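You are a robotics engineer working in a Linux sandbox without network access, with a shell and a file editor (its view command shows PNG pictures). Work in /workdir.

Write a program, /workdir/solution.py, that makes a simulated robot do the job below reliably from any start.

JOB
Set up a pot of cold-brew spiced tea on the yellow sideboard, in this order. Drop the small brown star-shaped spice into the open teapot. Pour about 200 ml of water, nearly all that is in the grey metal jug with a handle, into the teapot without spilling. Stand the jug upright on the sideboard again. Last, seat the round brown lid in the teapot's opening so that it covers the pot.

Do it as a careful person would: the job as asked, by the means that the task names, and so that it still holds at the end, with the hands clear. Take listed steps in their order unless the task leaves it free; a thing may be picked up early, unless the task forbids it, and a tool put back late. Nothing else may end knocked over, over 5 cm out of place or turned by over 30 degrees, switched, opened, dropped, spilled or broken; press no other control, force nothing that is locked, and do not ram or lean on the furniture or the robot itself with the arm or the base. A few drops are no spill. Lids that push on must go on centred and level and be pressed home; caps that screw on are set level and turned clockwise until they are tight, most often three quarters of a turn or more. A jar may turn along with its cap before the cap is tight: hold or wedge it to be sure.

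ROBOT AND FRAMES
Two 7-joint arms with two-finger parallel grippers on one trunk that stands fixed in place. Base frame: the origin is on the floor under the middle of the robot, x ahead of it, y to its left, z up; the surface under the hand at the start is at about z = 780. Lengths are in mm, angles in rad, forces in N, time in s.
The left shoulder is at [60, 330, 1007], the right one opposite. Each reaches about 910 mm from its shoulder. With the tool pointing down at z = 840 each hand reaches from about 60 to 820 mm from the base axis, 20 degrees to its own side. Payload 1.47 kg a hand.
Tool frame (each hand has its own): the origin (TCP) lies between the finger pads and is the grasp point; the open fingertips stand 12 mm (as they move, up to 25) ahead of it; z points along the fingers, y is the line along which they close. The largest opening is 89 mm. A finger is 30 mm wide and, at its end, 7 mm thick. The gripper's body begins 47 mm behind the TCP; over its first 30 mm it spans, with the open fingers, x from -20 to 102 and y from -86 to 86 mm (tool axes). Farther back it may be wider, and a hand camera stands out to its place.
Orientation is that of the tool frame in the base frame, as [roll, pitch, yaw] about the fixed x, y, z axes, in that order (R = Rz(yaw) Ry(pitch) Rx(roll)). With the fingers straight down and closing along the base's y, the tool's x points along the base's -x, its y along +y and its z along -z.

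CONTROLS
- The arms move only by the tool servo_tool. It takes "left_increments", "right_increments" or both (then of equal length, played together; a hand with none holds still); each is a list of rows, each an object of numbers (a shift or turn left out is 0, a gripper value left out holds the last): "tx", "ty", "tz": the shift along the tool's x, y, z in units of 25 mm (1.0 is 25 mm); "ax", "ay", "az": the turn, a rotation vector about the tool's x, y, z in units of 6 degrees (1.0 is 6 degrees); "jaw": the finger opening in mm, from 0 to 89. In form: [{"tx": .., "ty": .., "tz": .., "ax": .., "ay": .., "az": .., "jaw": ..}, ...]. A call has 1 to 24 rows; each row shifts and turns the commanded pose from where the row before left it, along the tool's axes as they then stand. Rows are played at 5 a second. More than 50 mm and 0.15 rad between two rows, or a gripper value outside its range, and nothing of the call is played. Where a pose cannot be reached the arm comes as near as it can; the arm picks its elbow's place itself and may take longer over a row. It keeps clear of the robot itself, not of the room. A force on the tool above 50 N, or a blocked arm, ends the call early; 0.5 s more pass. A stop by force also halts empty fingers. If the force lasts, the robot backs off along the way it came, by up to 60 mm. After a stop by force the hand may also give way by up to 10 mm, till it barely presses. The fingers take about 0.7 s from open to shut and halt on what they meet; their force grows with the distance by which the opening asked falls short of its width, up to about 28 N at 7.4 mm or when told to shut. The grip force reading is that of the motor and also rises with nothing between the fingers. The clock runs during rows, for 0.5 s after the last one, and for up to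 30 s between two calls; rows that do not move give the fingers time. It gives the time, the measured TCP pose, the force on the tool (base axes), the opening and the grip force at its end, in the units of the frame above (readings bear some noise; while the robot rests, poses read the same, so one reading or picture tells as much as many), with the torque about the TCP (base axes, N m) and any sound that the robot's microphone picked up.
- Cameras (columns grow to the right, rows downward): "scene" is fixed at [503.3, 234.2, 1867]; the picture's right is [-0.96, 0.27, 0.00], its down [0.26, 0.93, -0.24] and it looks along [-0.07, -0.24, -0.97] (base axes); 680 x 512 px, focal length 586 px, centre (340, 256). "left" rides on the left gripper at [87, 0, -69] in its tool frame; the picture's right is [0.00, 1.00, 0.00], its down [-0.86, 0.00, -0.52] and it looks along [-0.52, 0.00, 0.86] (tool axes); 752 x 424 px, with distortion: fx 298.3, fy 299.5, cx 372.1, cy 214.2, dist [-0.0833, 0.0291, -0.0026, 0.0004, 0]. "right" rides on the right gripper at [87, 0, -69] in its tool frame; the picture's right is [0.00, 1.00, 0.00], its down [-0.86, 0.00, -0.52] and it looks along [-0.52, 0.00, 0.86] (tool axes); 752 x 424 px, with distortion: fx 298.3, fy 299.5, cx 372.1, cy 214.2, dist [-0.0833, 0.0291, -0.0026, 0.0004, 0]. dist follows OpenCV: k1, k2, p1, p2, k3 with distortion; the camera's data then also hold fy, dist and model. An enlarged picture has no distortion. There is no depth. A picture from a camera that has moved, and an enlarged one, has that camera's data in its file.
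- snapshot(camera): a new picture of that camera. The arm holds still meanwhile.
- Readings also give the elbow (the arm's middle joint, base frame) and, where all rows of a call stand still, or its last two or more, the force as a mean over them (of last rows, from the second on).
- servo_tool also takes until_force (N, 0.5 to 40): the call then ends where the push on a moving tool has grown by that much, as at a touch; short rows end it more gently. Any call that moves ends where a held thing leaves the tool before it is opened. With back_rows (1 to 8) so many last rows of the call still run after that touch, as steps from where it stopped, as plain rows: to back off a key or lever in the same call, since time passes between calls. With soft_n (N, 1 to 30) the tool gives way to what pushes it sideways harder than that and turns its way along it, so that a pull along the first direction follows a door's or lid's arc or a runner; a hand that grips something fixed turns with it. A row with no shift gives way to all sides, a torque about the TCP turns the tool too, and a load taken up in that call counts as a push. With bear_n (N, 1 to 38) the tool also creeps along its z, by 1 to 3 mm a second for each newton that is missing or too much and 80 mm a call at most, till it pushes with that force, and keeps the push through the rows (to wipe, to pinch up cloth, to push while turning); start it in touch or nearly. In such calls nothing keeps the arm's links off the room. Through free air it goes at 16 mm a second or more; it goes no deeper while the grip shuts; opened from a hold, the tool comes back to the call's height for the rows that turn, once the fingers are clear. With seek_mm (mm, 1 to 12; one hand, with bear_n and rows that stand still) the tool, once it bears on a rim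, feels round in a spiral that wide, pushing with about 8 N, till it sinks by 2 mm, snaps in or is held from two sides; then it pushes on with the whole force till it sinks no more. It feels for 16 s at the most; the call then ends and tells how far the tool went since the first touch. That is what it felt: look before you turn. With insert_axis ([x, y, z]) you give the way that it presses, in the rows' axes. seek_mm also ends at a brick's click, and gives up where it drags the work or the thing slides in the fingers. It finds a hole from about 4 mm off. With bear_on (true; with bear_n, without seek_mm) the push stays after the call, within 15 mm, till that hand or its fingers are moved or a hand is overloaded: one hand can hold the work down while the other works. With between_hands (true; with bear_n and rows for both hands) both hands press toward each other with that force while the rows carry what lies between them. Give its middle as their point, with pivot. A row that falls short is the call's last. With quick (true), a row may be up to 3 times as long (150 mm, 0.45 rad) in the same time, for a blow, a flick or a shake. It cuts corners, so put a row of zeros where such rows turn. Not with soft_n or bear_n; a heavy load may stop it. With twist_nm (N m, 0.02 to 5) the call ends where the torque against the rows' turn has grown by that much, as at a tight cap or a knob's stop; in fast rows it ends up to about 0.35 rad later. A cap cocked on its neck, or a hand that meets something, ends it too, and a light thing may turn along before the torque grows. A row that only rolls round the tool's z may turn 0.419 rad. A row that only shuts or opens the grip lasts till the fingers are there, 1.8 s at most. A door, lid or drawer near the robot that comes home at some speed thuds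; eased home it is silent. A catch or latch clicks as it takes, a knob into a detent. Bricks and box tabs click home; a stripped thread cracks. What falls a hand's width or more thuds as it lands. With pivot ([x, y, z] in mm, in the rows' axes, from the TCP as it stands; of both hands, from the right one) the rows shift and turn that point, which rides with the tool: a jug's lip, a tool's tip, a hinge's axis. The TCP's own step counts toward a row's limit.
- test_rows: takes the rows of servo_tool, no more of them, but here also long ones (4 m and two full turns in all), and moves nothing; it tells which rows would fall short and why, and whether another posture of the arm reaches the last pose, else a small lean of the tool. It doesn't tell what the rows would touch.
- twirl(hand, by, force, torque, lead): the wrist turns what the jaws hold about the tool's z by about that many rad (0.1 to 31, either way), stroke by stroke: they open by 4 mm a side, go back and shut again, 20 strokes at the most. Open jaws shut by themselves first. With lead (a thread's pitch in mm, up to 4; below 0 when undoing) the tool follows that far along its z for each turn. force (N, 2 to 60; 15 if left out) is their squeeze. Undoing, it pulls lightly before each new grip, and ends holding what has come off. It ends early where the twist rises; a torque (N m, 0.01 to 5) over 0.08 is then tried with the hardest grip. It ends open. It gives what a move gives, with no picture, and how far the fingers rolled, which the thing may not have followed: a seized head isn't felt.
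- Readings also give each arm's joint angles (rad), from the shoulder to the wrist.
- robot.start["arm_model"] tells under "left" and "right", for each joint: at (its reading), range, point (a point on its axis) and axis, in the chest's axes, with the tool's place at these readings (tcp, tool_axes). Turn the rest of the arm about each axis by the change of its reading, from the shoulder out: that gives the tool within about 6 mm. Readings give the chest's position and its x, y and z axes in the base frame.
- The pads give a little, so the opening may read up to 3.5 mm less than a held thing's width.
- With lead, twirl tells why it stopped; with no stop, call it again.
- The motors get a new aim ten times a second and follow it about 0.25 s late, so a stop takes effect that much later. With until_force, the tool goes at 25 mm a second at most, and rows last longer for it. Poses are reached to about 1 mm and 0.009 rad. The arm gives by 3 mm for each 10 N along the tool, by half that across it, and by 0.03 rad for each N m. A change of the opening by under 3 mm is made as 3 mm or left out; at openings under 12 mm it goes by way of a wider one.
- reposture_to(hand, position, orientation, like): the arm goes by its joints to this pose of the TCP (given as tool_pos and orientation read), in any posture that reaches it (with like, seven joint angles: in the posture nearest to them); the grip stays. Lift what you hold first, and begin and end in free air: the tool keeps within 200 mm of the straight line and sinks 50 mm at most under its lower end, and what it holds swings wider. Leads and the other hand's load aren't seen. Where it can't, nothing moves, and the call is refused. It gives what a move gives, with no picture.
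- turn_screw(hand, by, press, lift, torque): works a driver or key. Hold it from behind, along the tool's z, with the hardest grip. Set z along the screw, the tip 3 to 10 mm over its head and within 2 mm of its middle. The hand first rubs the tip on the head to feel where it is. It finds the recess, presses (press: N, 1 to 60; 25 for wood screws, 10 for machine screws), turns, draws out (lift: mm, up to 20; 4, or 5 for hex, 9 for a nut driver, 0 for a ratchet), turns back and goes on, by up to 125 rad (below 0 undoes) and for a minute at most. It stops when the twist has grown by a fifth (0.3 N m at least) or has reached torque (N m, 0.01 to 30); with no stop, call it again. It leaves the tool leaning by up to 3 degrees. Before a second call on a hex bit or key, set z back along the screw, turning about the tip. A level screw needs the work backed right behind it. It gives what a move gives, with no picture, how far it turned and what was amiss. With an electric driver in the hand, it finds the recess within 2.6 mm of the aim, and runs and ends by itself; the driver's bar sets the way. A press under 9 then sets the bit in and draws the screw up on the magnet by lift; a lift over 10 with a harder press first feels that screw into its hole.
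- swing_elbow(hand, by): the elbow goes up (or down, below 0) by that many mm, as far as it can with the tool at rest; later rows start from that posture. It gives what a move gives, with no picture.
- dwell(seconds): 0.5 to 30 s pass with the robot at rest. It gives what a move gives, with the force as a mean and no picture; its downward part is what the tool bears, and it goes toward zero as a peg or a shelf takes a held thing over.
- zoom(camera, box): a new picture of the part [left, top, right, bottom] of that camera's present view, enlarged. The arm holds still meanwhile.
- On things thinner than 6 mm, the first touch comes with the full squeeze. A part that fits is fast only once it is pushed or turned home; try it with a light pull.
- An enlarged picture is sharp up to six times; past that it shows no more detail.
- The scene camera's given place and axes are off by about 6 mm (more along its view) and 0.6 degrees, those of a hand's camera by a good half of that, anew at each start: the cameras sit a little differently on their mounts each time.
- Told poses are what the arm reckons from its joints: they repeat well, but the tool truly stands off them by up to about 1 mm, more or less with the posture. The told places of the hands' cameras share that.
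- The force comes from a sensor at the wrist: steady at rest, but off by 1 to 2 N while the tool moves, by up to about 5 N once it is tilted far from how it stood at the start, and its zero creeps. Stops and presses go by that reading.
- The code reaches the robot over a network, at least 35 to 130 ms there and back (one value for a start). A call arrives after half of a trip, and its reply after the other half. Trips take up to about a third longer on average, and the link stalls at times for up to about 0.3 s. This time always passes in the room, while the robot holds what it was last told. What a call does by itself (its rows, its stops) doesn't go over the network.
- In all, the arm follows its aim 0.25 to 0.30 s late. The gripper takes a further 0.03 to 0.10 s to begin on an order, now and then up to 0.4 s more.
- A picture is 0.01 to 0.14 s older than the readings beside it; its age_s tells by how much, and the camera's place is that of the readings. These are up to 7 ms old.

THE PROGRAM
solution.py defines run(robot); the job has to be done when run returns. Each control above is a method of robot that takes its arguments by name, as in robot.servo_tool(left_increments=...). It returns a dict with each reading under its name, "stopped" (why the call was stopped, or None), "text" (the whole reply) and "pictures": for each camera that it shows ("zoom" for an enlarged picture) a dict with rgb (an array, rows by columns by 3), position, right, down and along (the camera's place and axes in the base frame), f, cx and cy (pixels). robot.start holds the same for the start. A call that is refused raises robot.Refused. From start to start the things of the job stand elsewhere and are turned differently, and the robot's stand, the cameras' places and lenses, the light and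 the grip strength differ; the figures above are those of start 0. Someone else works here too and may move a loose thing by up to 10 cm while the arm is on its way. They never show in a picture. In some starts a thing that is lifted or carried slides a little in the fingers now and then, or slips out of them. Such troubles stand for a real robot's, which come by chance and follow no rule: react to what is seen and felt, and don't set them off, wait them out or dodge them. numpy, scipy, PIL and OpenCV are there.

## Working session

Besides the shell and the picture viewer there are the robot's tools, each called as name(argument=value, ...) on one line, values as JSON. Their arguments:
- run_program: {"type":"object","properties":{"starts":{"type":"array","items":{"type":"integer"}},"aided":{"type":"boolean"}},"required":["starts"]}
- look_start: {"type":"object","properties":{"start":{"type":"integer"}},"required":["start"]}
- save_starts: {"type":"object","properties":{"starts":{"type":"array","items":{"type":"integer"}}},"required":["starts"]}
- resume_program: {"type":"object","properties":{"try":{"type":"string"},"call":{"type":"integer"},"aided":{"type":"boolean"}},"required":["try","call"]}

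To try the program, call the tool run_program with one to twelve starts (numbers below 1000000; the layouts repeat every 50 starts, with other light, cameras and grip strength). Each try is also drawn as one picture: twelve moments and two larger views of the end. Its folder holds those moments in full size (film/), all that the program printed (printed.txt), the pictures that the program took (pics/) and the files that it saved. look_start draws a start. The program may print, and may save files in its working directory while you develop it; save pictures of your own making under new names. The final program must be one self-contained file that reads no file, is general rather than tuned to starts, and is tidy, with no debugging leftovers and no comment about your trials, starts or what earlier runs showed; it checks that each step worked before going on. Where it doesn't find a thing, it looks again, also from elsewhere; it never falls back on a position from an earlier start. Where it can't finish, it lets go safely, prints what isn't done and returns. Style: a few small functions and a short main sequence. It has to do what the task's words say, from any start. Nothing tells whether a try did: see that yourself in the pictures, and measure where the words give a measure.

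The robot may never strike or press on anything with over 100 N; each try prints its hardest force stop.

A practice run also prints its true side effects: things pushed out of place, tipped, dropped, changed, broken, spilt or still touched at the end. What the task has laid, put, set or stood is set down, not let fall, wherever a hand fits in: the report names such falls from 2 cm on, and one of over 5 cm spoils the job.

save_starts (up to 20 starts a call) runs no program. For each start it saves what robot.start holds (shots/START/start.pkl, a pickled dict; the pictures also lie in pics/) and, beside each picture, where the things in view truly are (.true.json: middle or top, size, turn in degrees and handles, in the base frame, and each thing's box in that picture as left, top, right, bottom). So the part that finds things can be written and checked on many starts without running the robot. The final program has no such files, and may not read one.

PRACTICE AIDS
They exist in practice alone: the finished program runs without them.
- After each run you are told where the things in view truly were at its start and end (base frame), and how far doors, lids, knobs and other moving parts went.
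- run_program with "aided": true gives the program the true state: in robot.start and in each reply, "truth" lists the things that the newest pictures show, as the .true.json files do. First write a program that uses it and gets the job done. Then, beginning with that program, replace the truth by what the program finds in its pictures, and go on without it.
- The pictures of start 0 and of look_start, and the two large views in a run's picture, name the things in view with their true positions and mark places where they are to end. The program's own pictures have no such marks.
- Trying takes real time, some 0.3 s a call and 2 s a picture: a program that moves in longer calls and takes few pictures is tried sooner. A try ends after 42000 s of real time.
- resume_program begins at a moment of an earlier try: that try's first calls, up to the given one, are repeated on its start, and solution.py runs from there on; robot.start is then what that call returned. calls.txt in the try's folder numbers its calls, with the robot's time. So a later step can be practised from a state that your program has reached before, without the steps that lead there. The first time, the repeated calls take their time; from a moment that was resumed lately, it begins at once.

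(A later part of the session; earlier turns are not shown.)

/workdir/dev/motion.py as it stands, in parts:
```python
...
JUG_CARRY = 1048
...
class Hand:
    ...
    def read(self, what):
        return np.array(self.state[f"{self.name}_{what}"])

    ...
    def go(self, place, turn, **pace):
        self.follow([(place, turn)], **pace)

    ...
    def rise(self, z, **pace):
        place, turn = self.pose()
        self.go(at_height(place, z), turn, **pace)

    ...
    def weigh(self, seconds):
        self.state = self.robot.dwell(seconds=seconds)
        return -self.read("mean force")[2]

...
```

```bash
cd /workdir; cat dev/steps.py; cat dev/hooks.py
```

```text
def inspect_jug(hand, rim):
    """The jug's place and the direction of its handle, seen from straight above between the open fingers."""
    turn = (0, -20, hand.bearing(rim))
    hand.jaw(89)
    hand.travel(at_height(rim - 58 * toward(turn[2]), 1040), turn)
    view = hand.look()
    hand.park()
    rim = locate([view], "jug", rim, 30)
    require(rim is not None, "the jug is no longer where it was")
    return rim, handle_angle(view, rim)


def survey(hands, *needed):
    """Each thing's place and angle, seen from two lookouts, and from more while a thing is missing."""
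    views = []
    for x, y in LOOKOUTS:
        hand = hands[y < 0]
        hand.jaw(0)
        hand.travel(np.array([x, y, 1170]), (0, -35, 0))
        views.append(hand.look())
        hand.park()
        places = {name: locate(views, name, (475, -40), (325, 520)) for name in LEVEL}
        scene = {name: (place, 0) for name, place in places.items() if place is not None}
        if len(views) > 1 and scene.keys() >= {"teapot", "jug", "lid", *needed}:
            break
    for name in ("teapot", *needed):
        require(name in scene, f"the {name} was not found")
    scene["teapot"] = places["teapot"], spout_angle(views, places["teapot"])
    if "jug" in scene:
        scene["jug"] = inspect_jug(hands[1], places["jug"])
    return scene


def room(hand, poses, scene, skip):
    """The least room, in mm, that the hand has from the things around it and from the end of its reach."""
    posts = np.array([[*(place + out * toward(angle))[:2], radius, top] for name, (place, angle) in scene.items()
                      if name not in skip for out, radius, top in BULK[name]] + [[0, 0, 0, 0]])
    least = 35
    for place, turn in poses:
        balls = place + HAND[:, :3] @ axes(turn).T
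        aside = np.linalg.norm(balls[:, None, :2] - posts[:, :2], axis=2) - posts[:, 2]
        above = balls[:, None, 2] - posts[:, 3]
        least = min(least, (np.maximum(aside, above) - HAND[:, 3:]).min(), hand.slack(place, turn) + 10)
    return least


def best_grip(hands, scene, name, grip, pitches, delivery):
    """The hand, place and turn that take a thing from above and deliver it with the most room to spare."""
    options = []
    for hand, other in (hands, hands[::-1]):
        for pitch in pitches:
            for swing in range(-150, 151, 15):
                turn = (0, pitch, hand.bearing(scene[name][0]) + swing)
                place = grip(scene[name][0], turn)
                poses = [(place, turn), (at_height(place, hand.high), turn), delivery(hand, scene["teapot"][0], pitch)]
                apart = np.linalg.norm((place - other.home[0])[:2]) - 220
                score = min(room(hand, poses, scene, [name]), apart) - 0.8 * abs(pitch) - 0.01 * abs(swing) + 4 * hand.side
                options.append((score, hand, place, turn))
    return max(options, key=lambda option: option[0])[1:]


def close_in(hand, scene, name, place, turn, opening):
    """Comes down to just over a thing, correcting the aim by the hand's camera."""
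    hand.jaw(opening)
    hand.travel(at_height(place, hand.high), turn)
    for height in (min(150, hand.high - place[2]), 75):
        hand.go(place + height * UP, turn)
        spot = locate([hand.look()], name, scene[name][0], 25)
        require(spot is not None, f"the {name} is no longer where it was")
        place, scene[name] = place + spot - scene[name][0], (spot, scene[name][1])
    hand.go(place + height * UP, turn)
    return place


def put_back(hand, place, turn, opening, carry):
    """Sets what the hand still holds down where it was taken, feeling for the sideboard, and lets go."""
    if not hand.holds():
        return
    if np.linalg.norm((hand.pose()[0] - place)[:2]) > 10:
        hand.rise(carry)
        hand.go(at_height(place, carry), turn)
    hand.rise(min(hand.pose()[0][2], place[2] + 70))
    print('put back', hand.lower(place[2] - 16, step=4), hand.pose()[0] - place, hand.read('contact_force'))
    hand.jaw(opening)


def sight_teapot(hand, scene, offset, turn, move):
    """Finds the teapot's opening anew, with the hand standing so that its load is not in the way."""
    for shift in ([0, 0, 0], [-70, 0, 0], [0, 80, 0], [0, -80, 0]):
        spot = scene["teapot"][0] + shift
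        for _ in range(3):
            move(spot - axes(turn) @ offset, turn)
            view = hand.look()
            aim, spot = spot, locate([view], "teapot", spot, 130)
            if spot is None:
                break
            if np.linalg.norm(spot - aim) < 15:
                return spot, view
    raise Trouble("the teapot's opening was not found")


def spice_grip(star, turn):
    return star - axes(turn) @ [0.35 * turn[1], 0, 20]


def over_teapot(hand, opening, pitch=0):
    turn = (0, -20, hand.bearing(opening))
    return opening + 50 * UP - 22 * axes(turn)[:, 2], turn


def pinch_spice(hand):
    """The spice is brittle: the fingers shut in small steps, and only till it holds them well apart."""
    for opening in range(35, 19, -3):
        hand.jaw(opening)
        if hand.width() > opening + 4.2:
            print('pinch', opening, hand.width(), hand.read("gripper_force"))
            return
    hand.jaw(45)
    raise Trouble("the fingers missed the spice")


def drop_spice(hands, done):
    scene = survey(hands) if done.dropped else survey(hands, "star")
    if "star" not in scene:
        return
    hand, place, turn = best_grip(hands, scene, "star", spice_grip, (0, 8, 16, 24), over_teapot)
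    print('star', hand.name, np.array(turn))
    place = close_in(hand, scene, "star", place, turn, 50)
    require(not hand.lower(place[2] + 12, step=20), "the hand met something over the spice")
    hand.lower(place[2] - 12, step=3)
    hand.rise(hand.pose()[0][2] + 2)
    pinch_spice(hand)
    try:
        hand.rise(hand.high)
        require(hand.holds(), "the spice slipped out")
        opening, _ = sight_teapot(hand, scene, [0, 0, 190], over_teapot(hand, scene["teapot"][0])[1], hand.travel)
        require(hand.holds(), "the spice slipped out")
        done.dropped = True
        above, lean = over_teapot(hand, opening)
        hand.go(above, lean)
        require(not hand.lower(above[2] - 52, step=15), "the fingers met the teapot")
        hand.jaw(42)
    finally:
        put_back(hand, place, turn, 45, hand.high)
    hand.park()
    require("star" not in survey(hands), "the spice is still on the sideboard")


def jug_lean(slid):
    """The jug's wall slopes, so it leans back in the fingers: the less, the further it has slid."""
    return 7.5 - 0.4 * slid


def pouring(opening, heading, tilt, slid=0):
    """The pose that holds the jug at this tilt with its lip over the opening and its foot above the teapot."""
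    turn = np.array([-tilt - jug_lean(slid), 0, heading + 90])
    out = np.interp(tilt, [0, 40, 60], [-210, -45, 3])
    up = np.interp(tilt, [0, 40, 60, 68, 88, 92, 104], [190, 150, 92, 61, 15, 15, 25])
    return opening + out * toward(heading) + up * UP - axes(turn) @ [0, -74.5 - 0.25 * slid, 1.3 * slid - 46], turn


def best_heading(hand, scene):
    """The way the jug is to pour: with room for the hand, and well off the forearm's line."""
    def score(heading):
        poses = [pouring(scene["teapot"][0], heading, tilt) for tilt in range(0, 105, 8)]
        return room(hand, poses, scene, ["jug", "teapot"]) - 0.2 * abs(heading + 8)

    return max(hand.bearing(scene["teapot"][0]) - np.arange(20, 61, 5), key=score)


def best_pinch(hand, scene):
    """Where to pinch the jug's wall: on one of its facets, well away from the handle."""
    (rim, handle), options = scene["jug"], []
    for off in (-112.5, -90, -67.5, 67.5, 90, 112.5):
        place = rim + 42 * toward(handle + off) - 38 * UP
        swing = wrap(handle + off + 90 - hand.bearing(place))
        turn = (0, 0, hand.bearing(place) + swing)
        score = room(hand, [(place, turn), (at_height(place, JUG_CARRY), turn)], scene, ["jug"])
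        options.append((score - 0.05 * abs(swing - 50) - 0.2 * abs(off) - 100 * (abs(swing) > 155), place, turn))
    return max(options, key=lambda option: option[0])[1:]


def tip_jug(hand, opening, heading, gripped, done):
    """Pours in one even sweep, as a halting stream sprays, and notes the weight that left the jug."""
    def tip(end, count):
        tilts = np.linspace(-hand.pose()[1][0] - jug_lean(slid), end, count + 1)[1:]
        hand.follow([pouring(opening, heading, tilt, slid) for tilt in tilts], step=40, swing=7)

    slid = rim_depth(hand) - gripped
    require(slid < 12, "the jug slid in the fingers")
    try:
        tip(60, 24)
        for end in (92, 102):
            slid = rim_depth(hand) - gripped
            require(slid < 20, "the jug slid in the fingers")
            tip(60, 1)
            before = hand.weigh(2)
            tip(end, 24)
            hand.weigh(1.5)
            tip(60, 8)
            done.poured += before - hand.weigh(2)
            print('POURED', done.poured, 'slid', slid)
            if done.poured > 1.7:
                break
    finally:
        tip(0, 20)


def pour_water(hands, done):
    scene = survey(hands, "jug")
    if done.poured > 1.4:
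        return
    hand = hands[1]
    heading = best_heading(hand, scene)
    place, turn = best_pinch(hand, scene)
    print('heading', round(heading), 'pinch', np.array(turn), 'handle', scene['jug'][1])
    place = close_in(hand, scene, "jug", place, turn, 44)
    require(not hand.lower(place[2], step=20, force=6), "the fingers met the jug")
    hand.jaw(0)
    try:
        gripped = rim_depth(hand)
        hand.rise(JUG_CARRY, step=5)
        require(rim_depth(hand) - gripped < 12, "the jug slid in the fingers")
        opening, _ = sight_teapot(hand, scene, [-10, 135, 150], (0, 0, heading + 90), partial(hand.go, step=20))
        tip_jug(hand, opening, heading, gripped, done)
    finally:
        put_back(hand, place, turn, 44, JUG_CARRY)
    hand.rise(hand.high)
    require(locate([hand.look()], "jug", scene["jug"][0], 30) is not None, "the jug is not standing in its place")
    require(done.poured > 1.4, "too little water left the jug")


def lid_grip(lid, turn):
    return lid + 24 * UP - 16 * axes(turn)[:, 2]


def lid_offset(hand, view, turn):
    """Where the held lid's middle is, in the tool's axes; `turn` is how the hand stood when it took the lid."""
    place, now = hand.pose()
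    plane = axes(now) @ axes(turn).T
    middle, outline = fit_outline(view, "lid", place - plane @ lid_grip(np.zeros(3), turn), (10, 8, 10), plane)
    print('lid fit', (middle - place) @ axes(now), outline)
    require(15 < hand.width() < 24 and outline > 0.5, "the lid is not square in the fingers")
    return (middle - place) @ axes(now)


def seating(hand, opening, pitch):
    """The pose that holds the lid level, 40 mm over its seat, turned from the arm's line only as reach demands."""
    for swing in range(0, 151, 30):
        turn = (0, pitch, hand.bearing(opening) - swing * hand.side * (pitch > 0))
        place = lid_grip(opening + 40 * UP, turn)
        if hand.slack(place + 30 * UP, turn) > 15:
            break
    return place, turn


def sink_lid(hand, above, turn):
    """Lowers the lid till it touches, there and then round about, until it goes all the way into the opening."""
    for shift in [0] + [*4.5 * circle(6), *9 * circle(12)]:
        hand.go(above + shift - 18 * UP, turn)
        touched = hand.lower(above[2] - 48, step=3)
        print('seat', hand.pose()[0][2] - above[2] + 40, hand.read('contact_force'))
        require(touched and hand.width() > 15, "the lid did not meet the teapot")
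        if abs(hand.pose()[0][2] - above[2] + 40) < 3.5:
            return
        hand.rise(above[2] - 18)
    raise Trouble("the lid did not sink into the opening")


def seat_lid(hands, done):
    scene = survey(hands, "lid")
    hand, place, turn = best_grip(hands, scene, "lid", lid_grip, (-16, -8, 0, 8, 16), seating)
    print('lid', hand.name, np.array(turn))
    place = close_in(hand, scene, "lid", place, turn, 45)
    require(not hand.lower(place[2], step=20), "the fingers met the lid")
    hand.jaw(0)
    overlook = (0, -20, hand.bearing(scene["teapot"][0]))
    try:
        gripped = lid_offset(hand, hand.look(), turn)
        hand.rise(hand.high, step=12)
        opening, view = sight_teapot(hand, scene, [48, 0, 200], overlook, hand.travel)
        above, level = seating(hand, opening, turn[1])
        offset = lid_offset(hand, view, turn)
        slid = max(offset[2] - gripped[2], 0)
        require(slid < 8, "the lid slid in the fingers")
        above = at_height(opening - axes(level) @ offset, above[2] + slid)
        hand.travel(above + 30 * UP, level)
        sink_lid(hand, above, level)
        hand.jaw(45)
    finally:
        put_back(hand, place, turn, 45, hand.high)
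    hand.rise(above[2] + 30)
    hand.travel(opening - axes(overlook) @ [20, 0, 160], overlook)
    require(locate([hand.look()], "teapot", opening, 20) is None, "the teapot is still open")


def attempt(hands, step, done):
    """Tries a step a few times, with the hands drawn back before and after; tells whether it was done."""
    for _ in range(6):
        try:
            try:
                for hand in hands:
                    hand.park()
                step(hands, done)
                return True
            finally:
                for hand in hands:
                    hand.park()
        except (Trouble, hands[0].robot.Refused) as trouble:
            print(f"Trouble: {trouble}")
    return False


def run(robot):
    hands = [Hand(robot, "left"), Hand(robot, "right")]
    done = SimpleNamespace(dropped=False, poured=0.0)
    steps = {"dropping the spice into the teapot": drop_spice,
             "pouring the water and standing the jug up again": pour_water,
             "seating the lid": seat_lid}
    for count, step in enumerate(steps.values()):
        if not attempt(hands, step, done):
            print("Not done:", "; ".join(list(steps)[count:]))
            return


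# ---- development hooks ----
import pickle, sys
np.set_printoptions(precision=1, suppress=True, linewidth=200)
TRUE, LOG = {}, []
def _places(things):
    T = {t['name']: t for t in things}; o = {}
    if 'pewter jug' in T: j = T['pewter jug']; o['jug'] = (np.array(j['centre']) - 23.5 * toward(j['yaw']) + [0, 0, 71], j['yaw'], j['tilt'], np.array(j['centre']))
    if 'teapot' in T: j = T['teapot']; o['teapot'] = (np.array(j['centre']) + 3.7 * toward(j['yaw']) + [0, 0, 60], j['yaw'], j['tilt'])
    if 'teapot lid' in T: j = T['teapot lid']; o['lid'] = (np.array(j['centre']) - [0, 0, 10], j['yaw'], j['tilt'])
    if 'star anise' in T: j = T['star anise']; o['star'] = (np.array(j['centre']) + [0, 0, 2], j['yaw'], j['tilt'])
    if 'yellow sideboard top' in T:
        b = np.array(T['yellow sideboard top']['top']); o['lamp'] = (b + [5, -675, 10], 0, 0); o['plant'] = (b + [-55, 25, 170], 0, 0)
    return o
def look(self):
    reply = self.robot.snapshot(camera=self.name); view = reply['pictures'][self.name]
    if not TRUE: TRUE.update(_places(self.robot.start.get('truth', [])))
    now = _places(reply.get('truth', []))
        if k in TRUE and np.linalg.norm(v[0] - TRUE[k][0]) > 4:
            p, t = self.pose(); c = v[0] if k != 'jug' else v[3]
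            if np.linalg.norm(c - p) < 110 and v[0][2] > LEVEL[k] + 8 and k != 'teapot': print('   [held]', k, (c - p) @ axes(t), 'tilt', v[2], 'turn', t[:2], 'w', self.width(), 't', self.state['t'])
            else: print('   [truth]', k, TRUE[k][0], '->', v[0], 'yaw', TRUE[k][1], v[1], 'tilt', v[2], 't', self.state['t'])
    TRUE.update(now)
    f = sys._getframe(1)
    pickle.dump(dict(view=view, true=dict(TRUE), seen=list(now), hand=self.name, pose=self.pose(), width=float(self.read('grip_width')), by=f.f_code.co_name,
                     up=f.f_back.f_code.co_name, name=f.f_locals.get('name')), open(f'look{len(LOG):02d}.pkl', 'wb'))
    LOG.append(1)
    return colours(view)
Hand.look = look
_play = Hand.play
def play(self, rows, **guard):
    s = _play(self, rows, **guard)
    if s and 'as much as was asked' not in s: print('   [stop]', self.state['t'], s)
    return s
Hand.play = play

ARMLOG = []; SPLIT = 24
_play2 = Hand.play
def play2(self, rows, **guard):
    s = None
    n = SPLIT if self.name == 'right' and not guard and not (len(rows) == 24 and abs(self.pose()[1][0]) > 50) else 24
    for first in range(0, len(rows), n):
        s = _play2(self, rows[first:first + n], **guard)
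        f = sys._getframe(1); chain = []
        while f and len(chain) < 4: chain.append(f.f_code.co_name); f = f.f_back
        ARMLOG.append(dict(t=self.state['t'], hand=self.name, q=self.read('joint angles'), elbow=self.read('elbow'), pose=self.pose(), by=chain))
        pickle.dump(dict(log=ARMLOG, true=TRUE, model={k: self.robot.start[k] for k in ('arm_model', 'chest axes', 'chest position')}), open('arm.pkl', 'wb'))
        if s: break
    return s
Hand.play = play2

_travel = Hand.travel
def travel(self, place, turn):
    t0 = self.state['t']; _travel(self, place, turn)
    q = np.degrees(self.read('joint angles'))
    ARMLOG.append(dict(t=self.state['t'], hand=self.name, q=self.read('joint angles'), elbow=self.read('elbow'), pose=self.pose(), by=['', 'travel', sys._getframe(1).f_code.co_name]))
    if abs(q[2]) > 30 or abs(self.pose()[1][2] - turn[2]) > 5 or 'row' in self.state['text'][:80]: print('   [travel]', self.name, place, np.array(turn), q, self.state['text'][:100])
Hand.travel = travel

_survey = survey
def survey(hands, *needed):
    n = len(LOG); s = _survey(hands, *needed)
    if 'teapot' in TRUE:
        print('   [survey]', len(LOG) - n, ' '.join(f"{k} {np.linalg.norm((v[0] - TRUE[k][0])[:2]):.0f}" + (f"/{wrap(v[1] - TRUE[k][1]):.0f}d" if k == 'jug' else f"/{wrap(2 * (v[1] - TRUE[k][1])) / 2:.0f}d" if k == 'teapot' else '') for k, v in s.items() if k in TRUE))
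    return s
```

```bash
cd /workdir; cat dev/motion.py dev/vision.py dev/steps.py dev/hooks.py > solution.py; python3 -c "import ast;ast.parse(open('solution.py').read())"; df -h /workdir | tail -1; du -sh runs
```

```text
/dev/vda        252G  2.9G   79G   4% /
1.4G	runs
```

run_program(starts=[104,105,106,108], aided=true)

```text
start 104: the program ran to its end; ended at 249 s after 153 calls; force stops 0; side effects: none; picture: runs/044_start104/film.png
truly, at the start (base frame, mm): star anise middle [312.0, 20.0, 784.0], turned -61.0 degrees; teapot middle [506.0, -30.0, 839.0], turned 0.0 degrees; pewter jug middle [433.0, -176.0, 850.0], turned 12.0 degrees; yellow sideboard top top [505.0, 255.0, 780.0], turned -90.0 degrees; teapot lid middle [538.0, 103.0, 800.0], turned 79.0 degrees; parsley plant middle [450.0, 280.0, 889.0], turned -90.0 degrees; right buffet lamp middle [510.0, -420.0, 1180.0], turned 180.0 degrees
truly, at the end (base frame, mm): teapot middle [506.0, -30.0, 839.0], turned 0.0 degrees; pewter jug middle [428.0, -175.0, 850.0], turned 9.0 degrees; yellow sideboard top top [505.0, 255.0, 780.0], turned -90.0 degrees; teapot lid middle [511.0, -31.0, 909.0], turned -24.0 degrees; parsley plant middle [450.0, 280.0, 889.0], turned -90.0 degrees; right buffet lamp middle [510.0, -420.0, 1180.0], turned 180.0 degrees; fruit bowl middle [430.0, 500.0, 816.0], turned -90.0 degrees; yellow sideboard ring drawer middle [411.0, -282.0, 664.0], slid to 0.0 (shut 0.0, open 323.0)
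truly, parts that move: yellow sideboard ring drawer slides from 0 (shut) to 323 (open) mm: 0 at the start, 0 to 0 on the way, 0 at the end; yellow sideboard linen drawer slides from 0 (shut) to 323 (open) mm: 0 at the start, 0 to 0 on the way, 0 at the end
   [survey] 3 star 4 lid 2 teapot 2/0d jug 3/1d plant 13 lamp 5
star left [   0.     0.  -170.5]
pinch 23 28.0 13.9
   [held] star [-3.4  0.4 19.4] tilt 19 turn [ -0.2 -20. ] w 27.6 t 50.0
   [truth] star [ 463.    7. 1058.] -> [518. -19. 794.] yaw 76.0 76.0 tilt 0 t 63.2
   [survey] 3 lid 3 teapot 3/0d jug 4/1d plant 12 lamp 5
   [survey] 3 lid 3 teapot 3/0d jug 4/0d plant 11 lamp 5
heading -6 pinch [ 0.   0.  34.5] handle 12
rim [  0.  -29.  -38.5] 0.9972348 9.2
   [held] jug [ 15.  -30.5  32.1] tilt 7 turn [-0.1 -0.1] w 8.8 t 115.5
rim [  0.  -30.5 -35. ] 0.99893034 8.8
   [held] jug [ 15.3 -30.5  32.7] tilt 7 turn [-0.1 -0.1] w 8.8 t 118.6
rim [  0.  -30.  -34.5] 0.9965502 8.8
   [held] jug [ 15.4 -30.7  31.5] tilt 59 turn [-65.3   0.2] w 8.8 t 124.5
rim [  0.  -30.  -34.5] 0.8923291 8.8
POURED 1.7300000000000004 slid 4.0
put back True [-0.5 -0.3  0.3] [-0.5 -0.2 -2.5]
   [truth] jug [ 585.8  -43.6 1073. ] -> [ 404.8 -178.7  921. ] yaw 67.0 9.0 tilt 0 t 157.2
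   [truth] star [518. -19. 794.] -> [497.   8. 812.] yaw 76.0 77.0 tilt 1 t 157.2
   [survey] 3 lid 3 teapot 3/0d jug 3/1d plant 13 lamp 5
lid left [ 0.   8.  64.6]
lid fit [ 2.2 -1.4 44.5] 0.6980107
   [stop] 192.9 stopped in row 4 (left hand): the held thing left the tool; the commanded pose is now the measured one
Trouble: stopped in row 4 (left hand): the held thing left the tool; the commanded pose is now the measured one
   [survey] 3 lid 2 teapot 3/0d jug 3/1d plant 13 lamp 4
lid left [ 0.   8.  64.7]
lid fit [ 1.1 -1.4 44.6] 0.6959432
   [held] lid [-4.8  0.4 42.6] tilt 28 turn [  0.1 -19.9] w 19.2 t 235.5
lid fit [ 0.6 -1.  47.7] 0.7040575
seat -0.34091615411159637 [-0.2 -0.4  0.1]
   [truth] lid [ 430.   37. 1029.] -> [511. -31. 899.] yaw -21.0 -24.0 tilt 0 t 245.9

start 105: the program ran to its end; ended at 209 s after 128 calls; force stops 0; side effects: none; picture: runs/044_start105/film.png
truly, at the start (base frame, mm): star anise middle [439.0, -138.0, 784.0], turned 23.0 degrees; teapot middle [423.0, 33.0, 839.0], turned 179.0 degrees; pewter jug middle [316.0, -121.0, 850.0], turned -173.0 degrees; yellow sideboard top top [505.0, 305.0, 780.0], turned -90.0 degrees; teapot lid middle [318.0, 301.0, 800.0], turned 85.0 degrees; right buffet lamp middle [510.0, -370.0, 1180.0], turned -180.0 degrees; parsley plant middle [450.0, 330.0, 889.0], turned -90.0 degrees
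truly, at the end (base frame, mm): teapot middle [423.0, 33.0, 839.0], turned 179.0 degrees; pewter jug middle [318.0, -114.0, 850.0], turned -175.0 degrees; yellow sideboard top top [505.0, 305.0, 780.0], turned -90.0 degrees; teapot lid middle [419.0, 34.0, 909.0], turned 171.0 degrees; parsley plant middle [450.0, 330.0, 889.0], turned -90.0 degrees; right buffet lamp middle [510.0, -370.0, 1180.0], turned -180.0 degrees; fruit bowl middle [430.0, 550.0, 816.0], turned -90.0 degrees; yellow sideboard ring drawer middle [411.0, -232.0, 664.0], slid to 0.0 (shut 0.0, open 323.0)
truly, parts that move: yellow sideboard ring drawer slides from 0 (shut) to 323 (open) mm: 0 at the start, 0 to 0 on the way, 0 at the end; yellow sideboard linen drawer slides from 0 (shut) to 323 (open) mm: 0 at the start, 0 to 0 on the way, 0 at the end
   [survey] 3 star 2 lid 4 teapot 2/0d jug 6/-2d plant 19 lamp 7
star right [  0.   16.  -33.4]
pinch 23 28.9 17.6
   [held] star [ 8.4  1.2 21.6] tilt 36 turn [ -0.2 -20. ] w 28.9 t 48.7
   [truth] star [ 386.   -2. 1060.] -> [447.  29. 794.] yaw 108.0 96.0 tilt 0 t 61.0
   [survey] 3 lid 4 teapot 2/0d jug 6/-1d plant 19 lamp 6
   [survey] 3 lid 4 teapot 2/0d jug 6/-2d plant 19 lamp 7
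heading -10 pinch [  0.    0.  -17.5] handle 185
rim [  0.  -28.5 -39. ] 0.9973441 9.4
   [held] jug [-17.6 -31.9  29.2] tilt 7 turn [-0.2  0. ] w 9.4 t 110.7
rim [  0. -29. -39.] 0.99804115 9.4
   [held] jug [-18.5 -32.4  30. ] tilt 7 turn [-0.2 -0.2] w 9.4 t 115.4
rim [  0.  -29.  -37.5] 0.98969793 9.4
   [held] jug [-18.1 -33.2  29.5] tilt 59 turn [-66.5   0.1] w 9.4 t 121.2
rim [  0.  -28.  -38.5] 0.99477655 9.4
POURED 2.01 slid 0.5
put back True [-0.8 -0.  -0.3] [-0.4 -0.1 -3.2]
   [truth] jug [ 492.2   28.5 1072. ] -> [ 341.4 -112.   921. ] yaw -88.0 -175.0 tilt 0 t 156.1
   [truth] star [447.  29. 794.] -> [382.  16. 814.] yaw 96.0 -20.0 tilt 11 t 156.1
   [truth] star [382.  16. 814.] -> [378.  31. 813.] yaw -20.0 -8.0 tilt 5 t 161.5
   [truth] star [378.  31. 813.] -> [381.  17. 813.] yaw -8.0 -16.0 tilt 9 t 167.8
   [truth] star [381.  17. 813.] -> [399.  -4. 813.] yaw -16.0 -58.0 tilt 3 t 173.8
   [survey] 3 lid 4 teapot 2/0d jug 6/-2d plant 19 lamp 7
lid left [   0.     8.  -125.5]
   [truth] star [399.  -4. 813.] -> [407.  -6. 814.] yaw -58.0 -77.0 tilt 0 t 180.9
   [truth] star [407.  -7. 813.] -> [420.  -9. 814.] yaw -83.0 -108.0 tilt 1 t 188.2
lid fit [ 6.1 -0.5 35.3] 0.70036787
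   [held] lid [-5.4  0.3 40.1] tilt 28 turn [  0.1 -20.2] w 19.9 t 195.4
lid fit [ 4.6 -0.1 36. ] 0.72239906
seat -0.34982042838612415 [0.3 0.  0. ]
   [truth] lid [ 340.   99. 1031.] -> [419.  34. 899.] yaw 175.0 171.0 tilt 0 t 206.6

start 106: the program ran to its end; ended at 219 s after 127 calls; force stops 0; side effects: none; picture: runs/044_start106/film.png
truly, at the start (base frame, mm): star anise middle [510.0, 22.0, 784.0], turned 17.0 degrees; teapot middle [597.0, -139.0, 839.0], turned 169.0 degrees; pewter jug middle [355.0, -178.0, 850.0], turned -2.0 degrees; yellow sideboard top top [505.0, 255.0, 780.0], turned -90.0 degrees; teapot lid middle [372.0, 140.0, 800.0], turned -164.0 degrees; right buffet lamp middle [510.0, -420.0, 1180.0], turned 180.0 degrees; parsley plant middle [450.0, 280.0, 889.0], turned -90.0 degrees
truly, at the end (base frame, mm): teapot middle [597.0, -139.0, 839.0], turned 169.0 degrees; pewter jug middle [351.0, -173.0, 850.0], turned -1.0 degrees; yellow sideboard top top [505.0, 255.0, 780.0], turned -90.0 degrees; teapot lid middle [593.0, -138.0, 909.0], turned 155.0 degrees; parsley plant middle [450.0, 280.0, 889.0], turned -90.0 degrees; right buffet lamp middle [510.0, -420.0, 1180.0], turned 180.0 degrees; yellow sideboard ring drawer middle [411.0, -282.0, 664.0], slid to 0.0 (shut 0.0, open 323.0)
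truly, parts that move: yellow sideboard ring drawer slides from 0 (shut) to 323 (open) mm: 0 at the start, 0 to 0 on the way, 0 at the end
   [survey] 3 star 3 lid 3 teapot 3/-1d jug 6/0d plant 11 lamp 10
star left [  0.    0.  -19.3]
pinch 26 30.4 8.0
   [held] star [ 1.5  0.  18.9] tilt 20 turn [ -0.1 -19.8] w 30.4 t 50.7
   [truth] star [ 553. -103. 1060.] -> [ 625. -145.  794.] yaw -5.0 46.0 tilt 0 t 65.4
   [survey] 3 lid 3 teapot 2/-1d jug 5/-1d plant 12 lamp 10
   [survey] 3 lid 3 teapot 3/-1d jug 6/0d plant 12 lamp 10
heading -10 pinch [ 0.   0.  20.5] handle 358
   [truth] jug [ 331.5 -177.2  921. ] -> [ 332.5 -179.2  925. ] yaw -2.0 -2.0 tilt 7 t 110.6
rim [  0. -28. -42.] 0.9928984 9.1
   [held] jug [ 17.7 -32.5  29.1] tilt 7 turn [ 0.1 -0.1] w 9.1 t 118.8
rim [  0. -28. -42.] 0.99878615 9.1
   [held] jug [ 17.8 -32.4  29.7] tilt 7 turn [ 0.2 -0.3] w 9.1 t 122.3
rim [  0. -28. -42.] 0.97507334 9.1
   [held] jug [ 17.7 -33.4  29. ] tilt 60 turn [-67.1   0. ] w 9.1 t 128.4
rim [  0. -28. -42.] 0.9617906 9.1
POURED 1.7000000000000002 slid 0.0
put back True [-0.1 -0.1 -0.3] [-0.5  0.5 -3.2]
   [truth] jug [ 676.2 -154.8 1072. ] -> [ 327.5 -172.6  921. ] yaw 68.0 -1.0 tilt 0 t 162.7
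   [truth] star [ 625. -145.  794.] -> [ 634. -144.  814.] yaw 46.0 54.0 tilt 1 t 162.7
   [survey] 3 lid 3 teapot 10/0d jug 6/0d plant 12 lamp 10
lid left [ 0. -8. -1.]
lid fit [-5.6 -2.  44.5] 0.7640125
   [held] lid [-4.8 -0.1 39.5] tilt 11 turn [  0.2 -19.9] w 19.2 t 204.0
lid fit [-6.  -2.  43.9] 0.79665685
seat 0.6557109001348636 [0.4 0.1 0.3]
   [truth] lid [ 512.  -61. 1031.] -> [ 593. -138.  899.] yaw 156.0 155.0 tilt 0 t 214.8

start 108: the program ran to its end; ended at 221 s after 128 calls; force stops 0; side effects: none; picture: runs/044_start108/film.png
truly, at the start (base frame, mm): star anise middle [493.0, -118.0, 784.0], turned -81.0 degrees; teapot middle [598.0, 101.0, 839.0], turned -15.0 degrees; pewter jug middle [292.0, -255.0, 850.0], turned 80.0 degrees; yellow sideboard top top [505.0, 305.0, 780.0], turned -90.0 degrees; teapot lid middle [389.0, -33.0, 800.0], turned -113.0 degrees; right buffet lamp middle [510.0, -370.0, 1180.0], turned 180.0 degrees; parsley plant middle [450.0, 330.0, 889.0], turned -90.0 degrees
truly, at the end (base frame, mm): teapot middle [598.0, 101.0, 839.0], turned -15.0 degrees; pewter jug middle [286.0, -261.0, 850.0], turned 83.0 degrees; yellow sideboard top top [505.0, 305.0, 780.0], turned -90.0 degrees; teapot lid middle [600.0, 100.0, 909.0], turned -92.0 degrees; parsley plant middle [450.0, 330.0, 889.0], turned -90.0 degrees; right buffet lamp middle [510.0, -370.0, 1180.0], turned 180.0 degrees; fruit bowl middle [430.0, 550.0, 816.0], turned -90.0 degrees; yellow sideboard ring drawer middle [411.0, -232.0, 664.0], slid to 0.0 (shut 0.0, open 323.0)
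truly, parts that move: yellow sideboard ring drawer slides from 0 (shut) to 323 (open) mm: 0 at the start, 0 to 0 on the way, 0 at the end
   [survey] 3 star 2 lid 5 teapot 4/0d jug 4/-1d plant 11 lamp 9
star left [  0.    0.  -45.8]
pinch 23 29.2 14.9
   [held] star [-3.2  0.4 19.3] tilt 20 turn [ -0.2 -19.9] w 29.2 t 52.4
   [truth] star [ 542.  126. 1058.] -> [623.  86. 793.] yaw -58.0 141.0 tilt 174 t 68.5
   [survey] 3 lid 5 teapot 5/0d jug 4/-1d plant 10 lamp 9
   [survey] 3 lid 4 teapot 4/0d jug 4/0d plant 11 lamp 7
heading -6 pinch [  0.    0.  102.5] handle 80
   [truth] jug [ 287.9 -278.1  921. ] -> [ 288.1 -276.   925. ] yaw 80.0 78.0 tilt 7 t 111.3
rim [  0.  -28.  -41.5] 0.98785645 8.4
   [held] jug [ 17.7 -31.   27.4] tilt 7 turn [-0.1  0. ] w 8.4 t 120.3
rim [  0.  -28.5 -42. ] 0.9892508 8.4
   [held] jug [ 15.8 -31.2  29.8] tilt 8 turn [0.2 0. ] w 8.4 t 125.5
rim [  0.  -30.5 -38. ] 0.9914448 8.4
   [held] jug [ 14.  -30.5  30.5] tilt 59 turn [-65.8   0. ] w 8.4 t 131.5
rim [  0.  -31.  -35.5] 0.9351376 8.4
POURED 1.9700000000000002 slid 6.0
put back True [-0.5  0.   0.4] [-0.4  0.2 -4.8]
   [truth] jug [ 673.1   88.7 1074. ] -> [ 283.1 -284.3  921. ] yaw 65.0 83.0 tilt 0 t 166.7
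   [truth] star [623.  86. 793.] -> [625.  84. 813.] yaw 141.0 138.0 tilt 179 t 166.7
   [survey] 3 lid 6 teapot 4/0d jug 4/-1d plant 11 lamp 9
lid left [  0.    0.  -47.2]
lid fit [-1.8 -1.  45.5] 0.78653294
   [held] lid [-5.8  0.5 38.9] tilt 20 turn [ -0.1 -19.7] w 19.7 t 207.8
lid fit [-2.2 -1.3 46.5] 0.79229295
seat -1.2000000000001592 [-0.3  0.1  0.1]
   [truth] lid [ 501.  144. 1032.] -> [600. 100. 899.] yaw -93.0 -92.0 tilt 0 t 217.8
```

```bash
cd /workdir; ls shots | head -40; ls shots/0 shots/0/pics; cat shots/0/pics/*scene*.true.json | head -120; ls runs/044_start104; grep -rn "ml" runs/*/printed.txt | head
```

```text
0
1
10
11
12
13
14
15
16
17
18
19
2
20
21
22
23
24
25
26
27
28
29
3
4
5
6
7
8
9
shots/0:
pics
start.pkl

shots/0/pics:
000_left.json
000_left.png
000_left.true.json
000_right.json
000_right.png
000_right.true.json
000_scene.json
000_scene.png
000_scene.true.json
{"time_s": 0.0, "things": [{"name": "star anise", "centre": [292.0, -200.0, 784.0], "size": [32.0, 32.0, 8.0], "yaw": 127.0, "tilt": 0, "foot_top_z": [780.0, 788.0], "box": [382, 158, 398, 169]}, {"name": "teapot", "centre": [615.0, 21.0, 839.0], "size": [253.0, 140.0, 119.0], "yaw": -36.0, "tilt": 0, "foot_top_z": [780.0, 899.0], "handles": [[713.0, -50.0, 848.0]], "box": [185, 264, 318, 344]}, {"name": "pewter jug", "centre": [346.0, -83.0, 850.0], "size": [143.0, 96.0, 141.0], "yaw": -85.0, "tilt": 0, "foot_top_z": [780.0, 921.0], "box": [359, 175, 415, 253]}, {"name": "yellow sideboard top", "top": [505.0, 305.0, 780.0], "size": [1580.0, 420.0], "yaw": -90.0}, {"name": "teapot lid", "centre": [385.0, 136.0, 800.0], "size": [86.0, 86.0, 40.0], "yaw": -70.0, "tilt": 0, "foot_top_z": [780.0, 820.0], "handles": [[385.0, 136.0, 816.0]], "box": [369, 314, 416, 361]}, {"name": "parsley plant",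 "centre": [450.0, 330.0, 889.0], "size": [130.0, 130.0, 218.0], "yaw": -90.0, "tilt": 0, "foot_top_z": [780.0, 998.0], "box": [352, 417, 435, 504]}, {"name": "right buffet lamp", "centre": [510.0, -370.0, 1180.0], "size": [270.0, 257.0, 800.0], "yaw": 180.0, "tilt": 0, "foot_top_z": [780.0, 1580.0], "box": [229, 0, 299, 145]}]}arm.pkl
calls.txt
film
film.png
look00.pkl
look01.pkl
look02.pkl
look03.pkl
look04.pkl
look05.pkl
look06.pkl
look07.pkl
look08.pkl
look09.pkl
look10.pkl
look11.pkl
look12.pkl
look13.pkl
look14.pkl
look15.pkl
look16.pkl
look17.pkl
look18.pkl
look19.pkl
look20.pkl
look21.pkl
look22.pkl
look23.pkl
look24.pkl
look25.pkl
look26.pkl
look27.pkl
look28.pkl
look29.pkl
look30.pkl
look31.pkl
look32.pkl
look33.pkl
pics
printed.txt
solution.py
runs/031_start62/printed.txt:8:Trouble: the jug is not firmly in the fingers
runs/031_start72/printed.txt:8:Trouble: the jug is not firmly in the fingers
```

View /workdir/runs/044_start104/film.png

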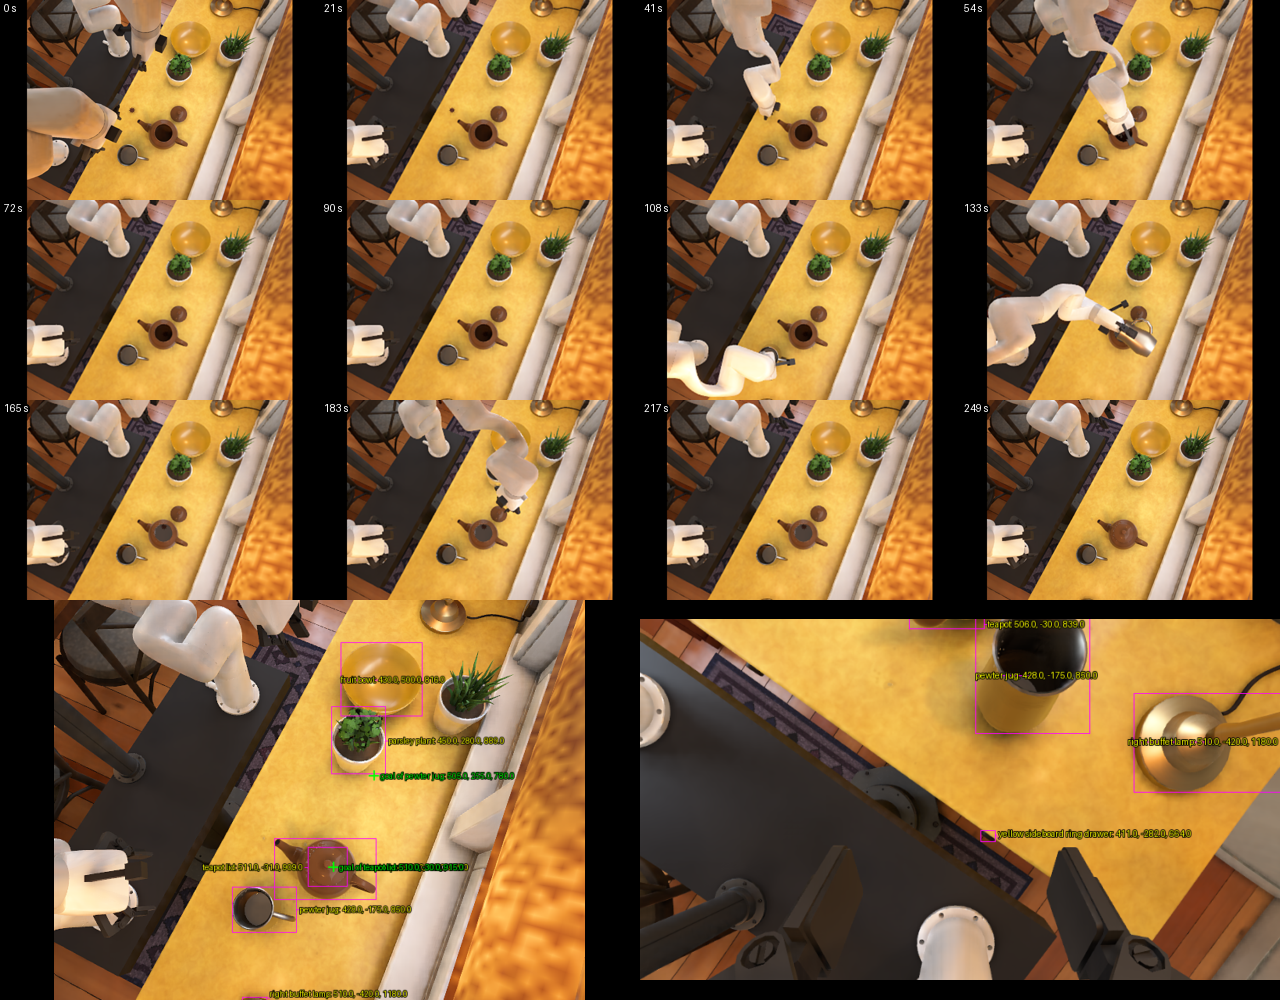

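```bash
cd /workdir; ls runs/044_start104/film; python3 - <<'E'
from PIL import Image
import glob
fs=sorted(glob.glob('runs/044_start104/film/*'))
for f in fs: print(f, Image.open(f).size)
im=Image.open('runs/044_start104/film.png').crop((140,800,500,960)).resize((1440,640),Image.LANCZOS); im.save('/tmp/a.png')
E
```

```text
00_0s.png
01_21s.png
02_41s.png
03_54s.png
04_72s.png
05_90s.png
06_108s.png
07_133s.png
08_165s.png
09_183s.png
10_217s.png
11_249s.png
runs/044_start104/film/00_0s.png (640, 400)
runs/044_start104/film/01_21s.png (640, 400)
runs/044_start104/film/02_41s.png (640, 400)
runs/044_start104/film/03_54s.png (640, 400)
runs/044_start104/film/04_72s.png (640, 400)
runs/044_start104/film/05_90s.png (640, 400)
runs/044_start104/film/06_108s.png (640, 400)
runs/044_start104/film/07_133s.png (640, 400)
runs/044_start104/film/08_165s.png (640, 400)
runs/044_start104/film/09_183s.png (640, 400)
runs/044_start104/film/10_217s.png (640, 400)
runs/044_start104/film/11_249s.png (640, 400)
```

View /tmp/a.png

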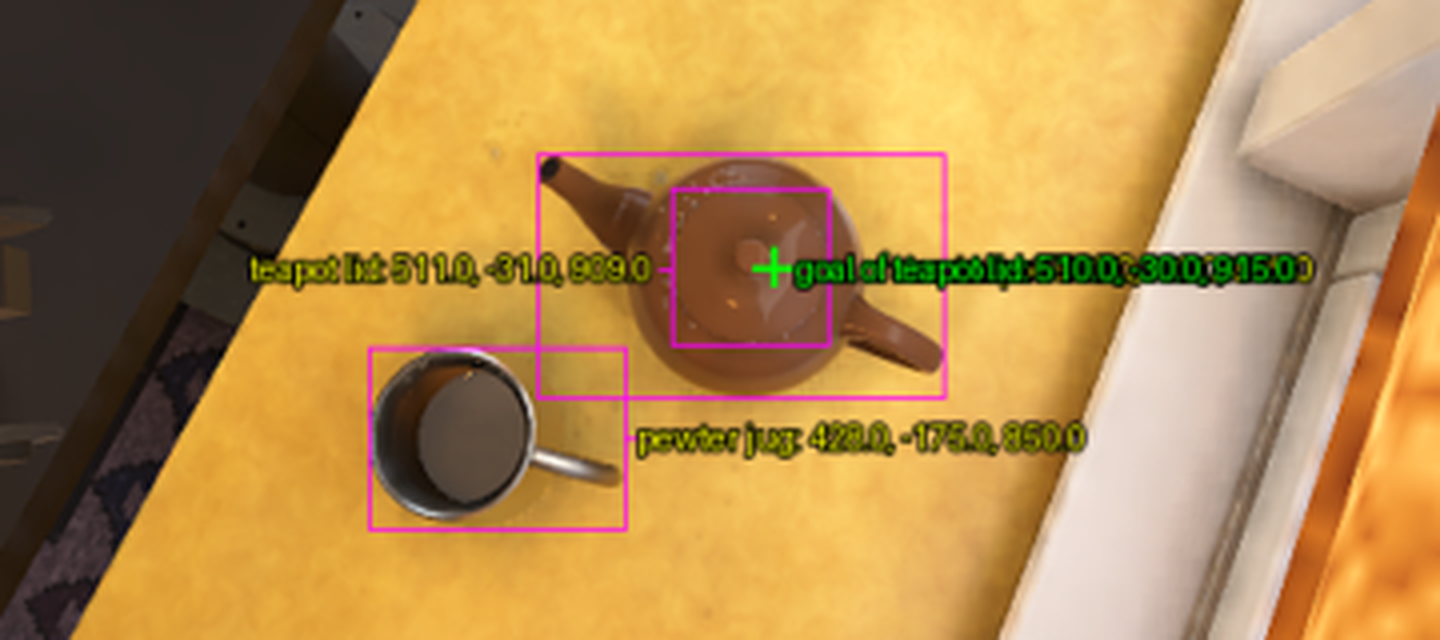

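```bash
cd /workdir; cat >> dev/hooks.py <<'E'

_tip_jug = tip_jug
WEIGH = True
def tip_jug(hand, opening, heading, gripped, done):
    if not WEIGH: return _tip_jug(hand, opening, heading, gripped, done)
    pose = hand.pose()
    a = [hand.weigh(3) for _ in range(3)]
    _tip_jug(hand, opening, heading, gripped, done)
    hand.go(*pose)
    b = [hand.weigh(3) for _ in range(3)]
    print('   [weigh] full', [round(float(x), 2) for x in a], 'after', [round(float(x), 2) for x in b], 'ml', round((np.mean(a) - np.mean(b)) * 102))
_close_in = close_in
def close_in(hand, scene, name, place, turn, opening):
    p = _close_in(hand, scene, name, place, turn, opening)
    if name == 'jug' and WEIGH: print('   [weigh] zero', [round(float(hand.weigh(3)), 2) for _ in range(2)])
    return p
_put_back = put_back
def put_back(hand, place, turn, opening, carry):
    _put_back(hand, place, turn, opening, carry)
    if carry == JUG_CARRY and WEIGH:
        hand.rise(place[2] + 75); print('   [weigh] zero', [round(float(hand.weigh(3)), 2) for _ in range(2)])
E
sed -i "s/if k in TRUE and np.linalg.norm(v\[0\] - TRUE\[k\]\[0\]) > 4:/if k in TRUE and np.linalg.norm(v[0] - TRUE[k][0]) > 4 and not (k == 'star' and 805 < TRUE[k][0][2] < 820):/" dev/hooks.py
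cat dev/motion.py dev/vision.py dev/steps.py dev/hooks.py > solution.py
```

```text
(no output)
```

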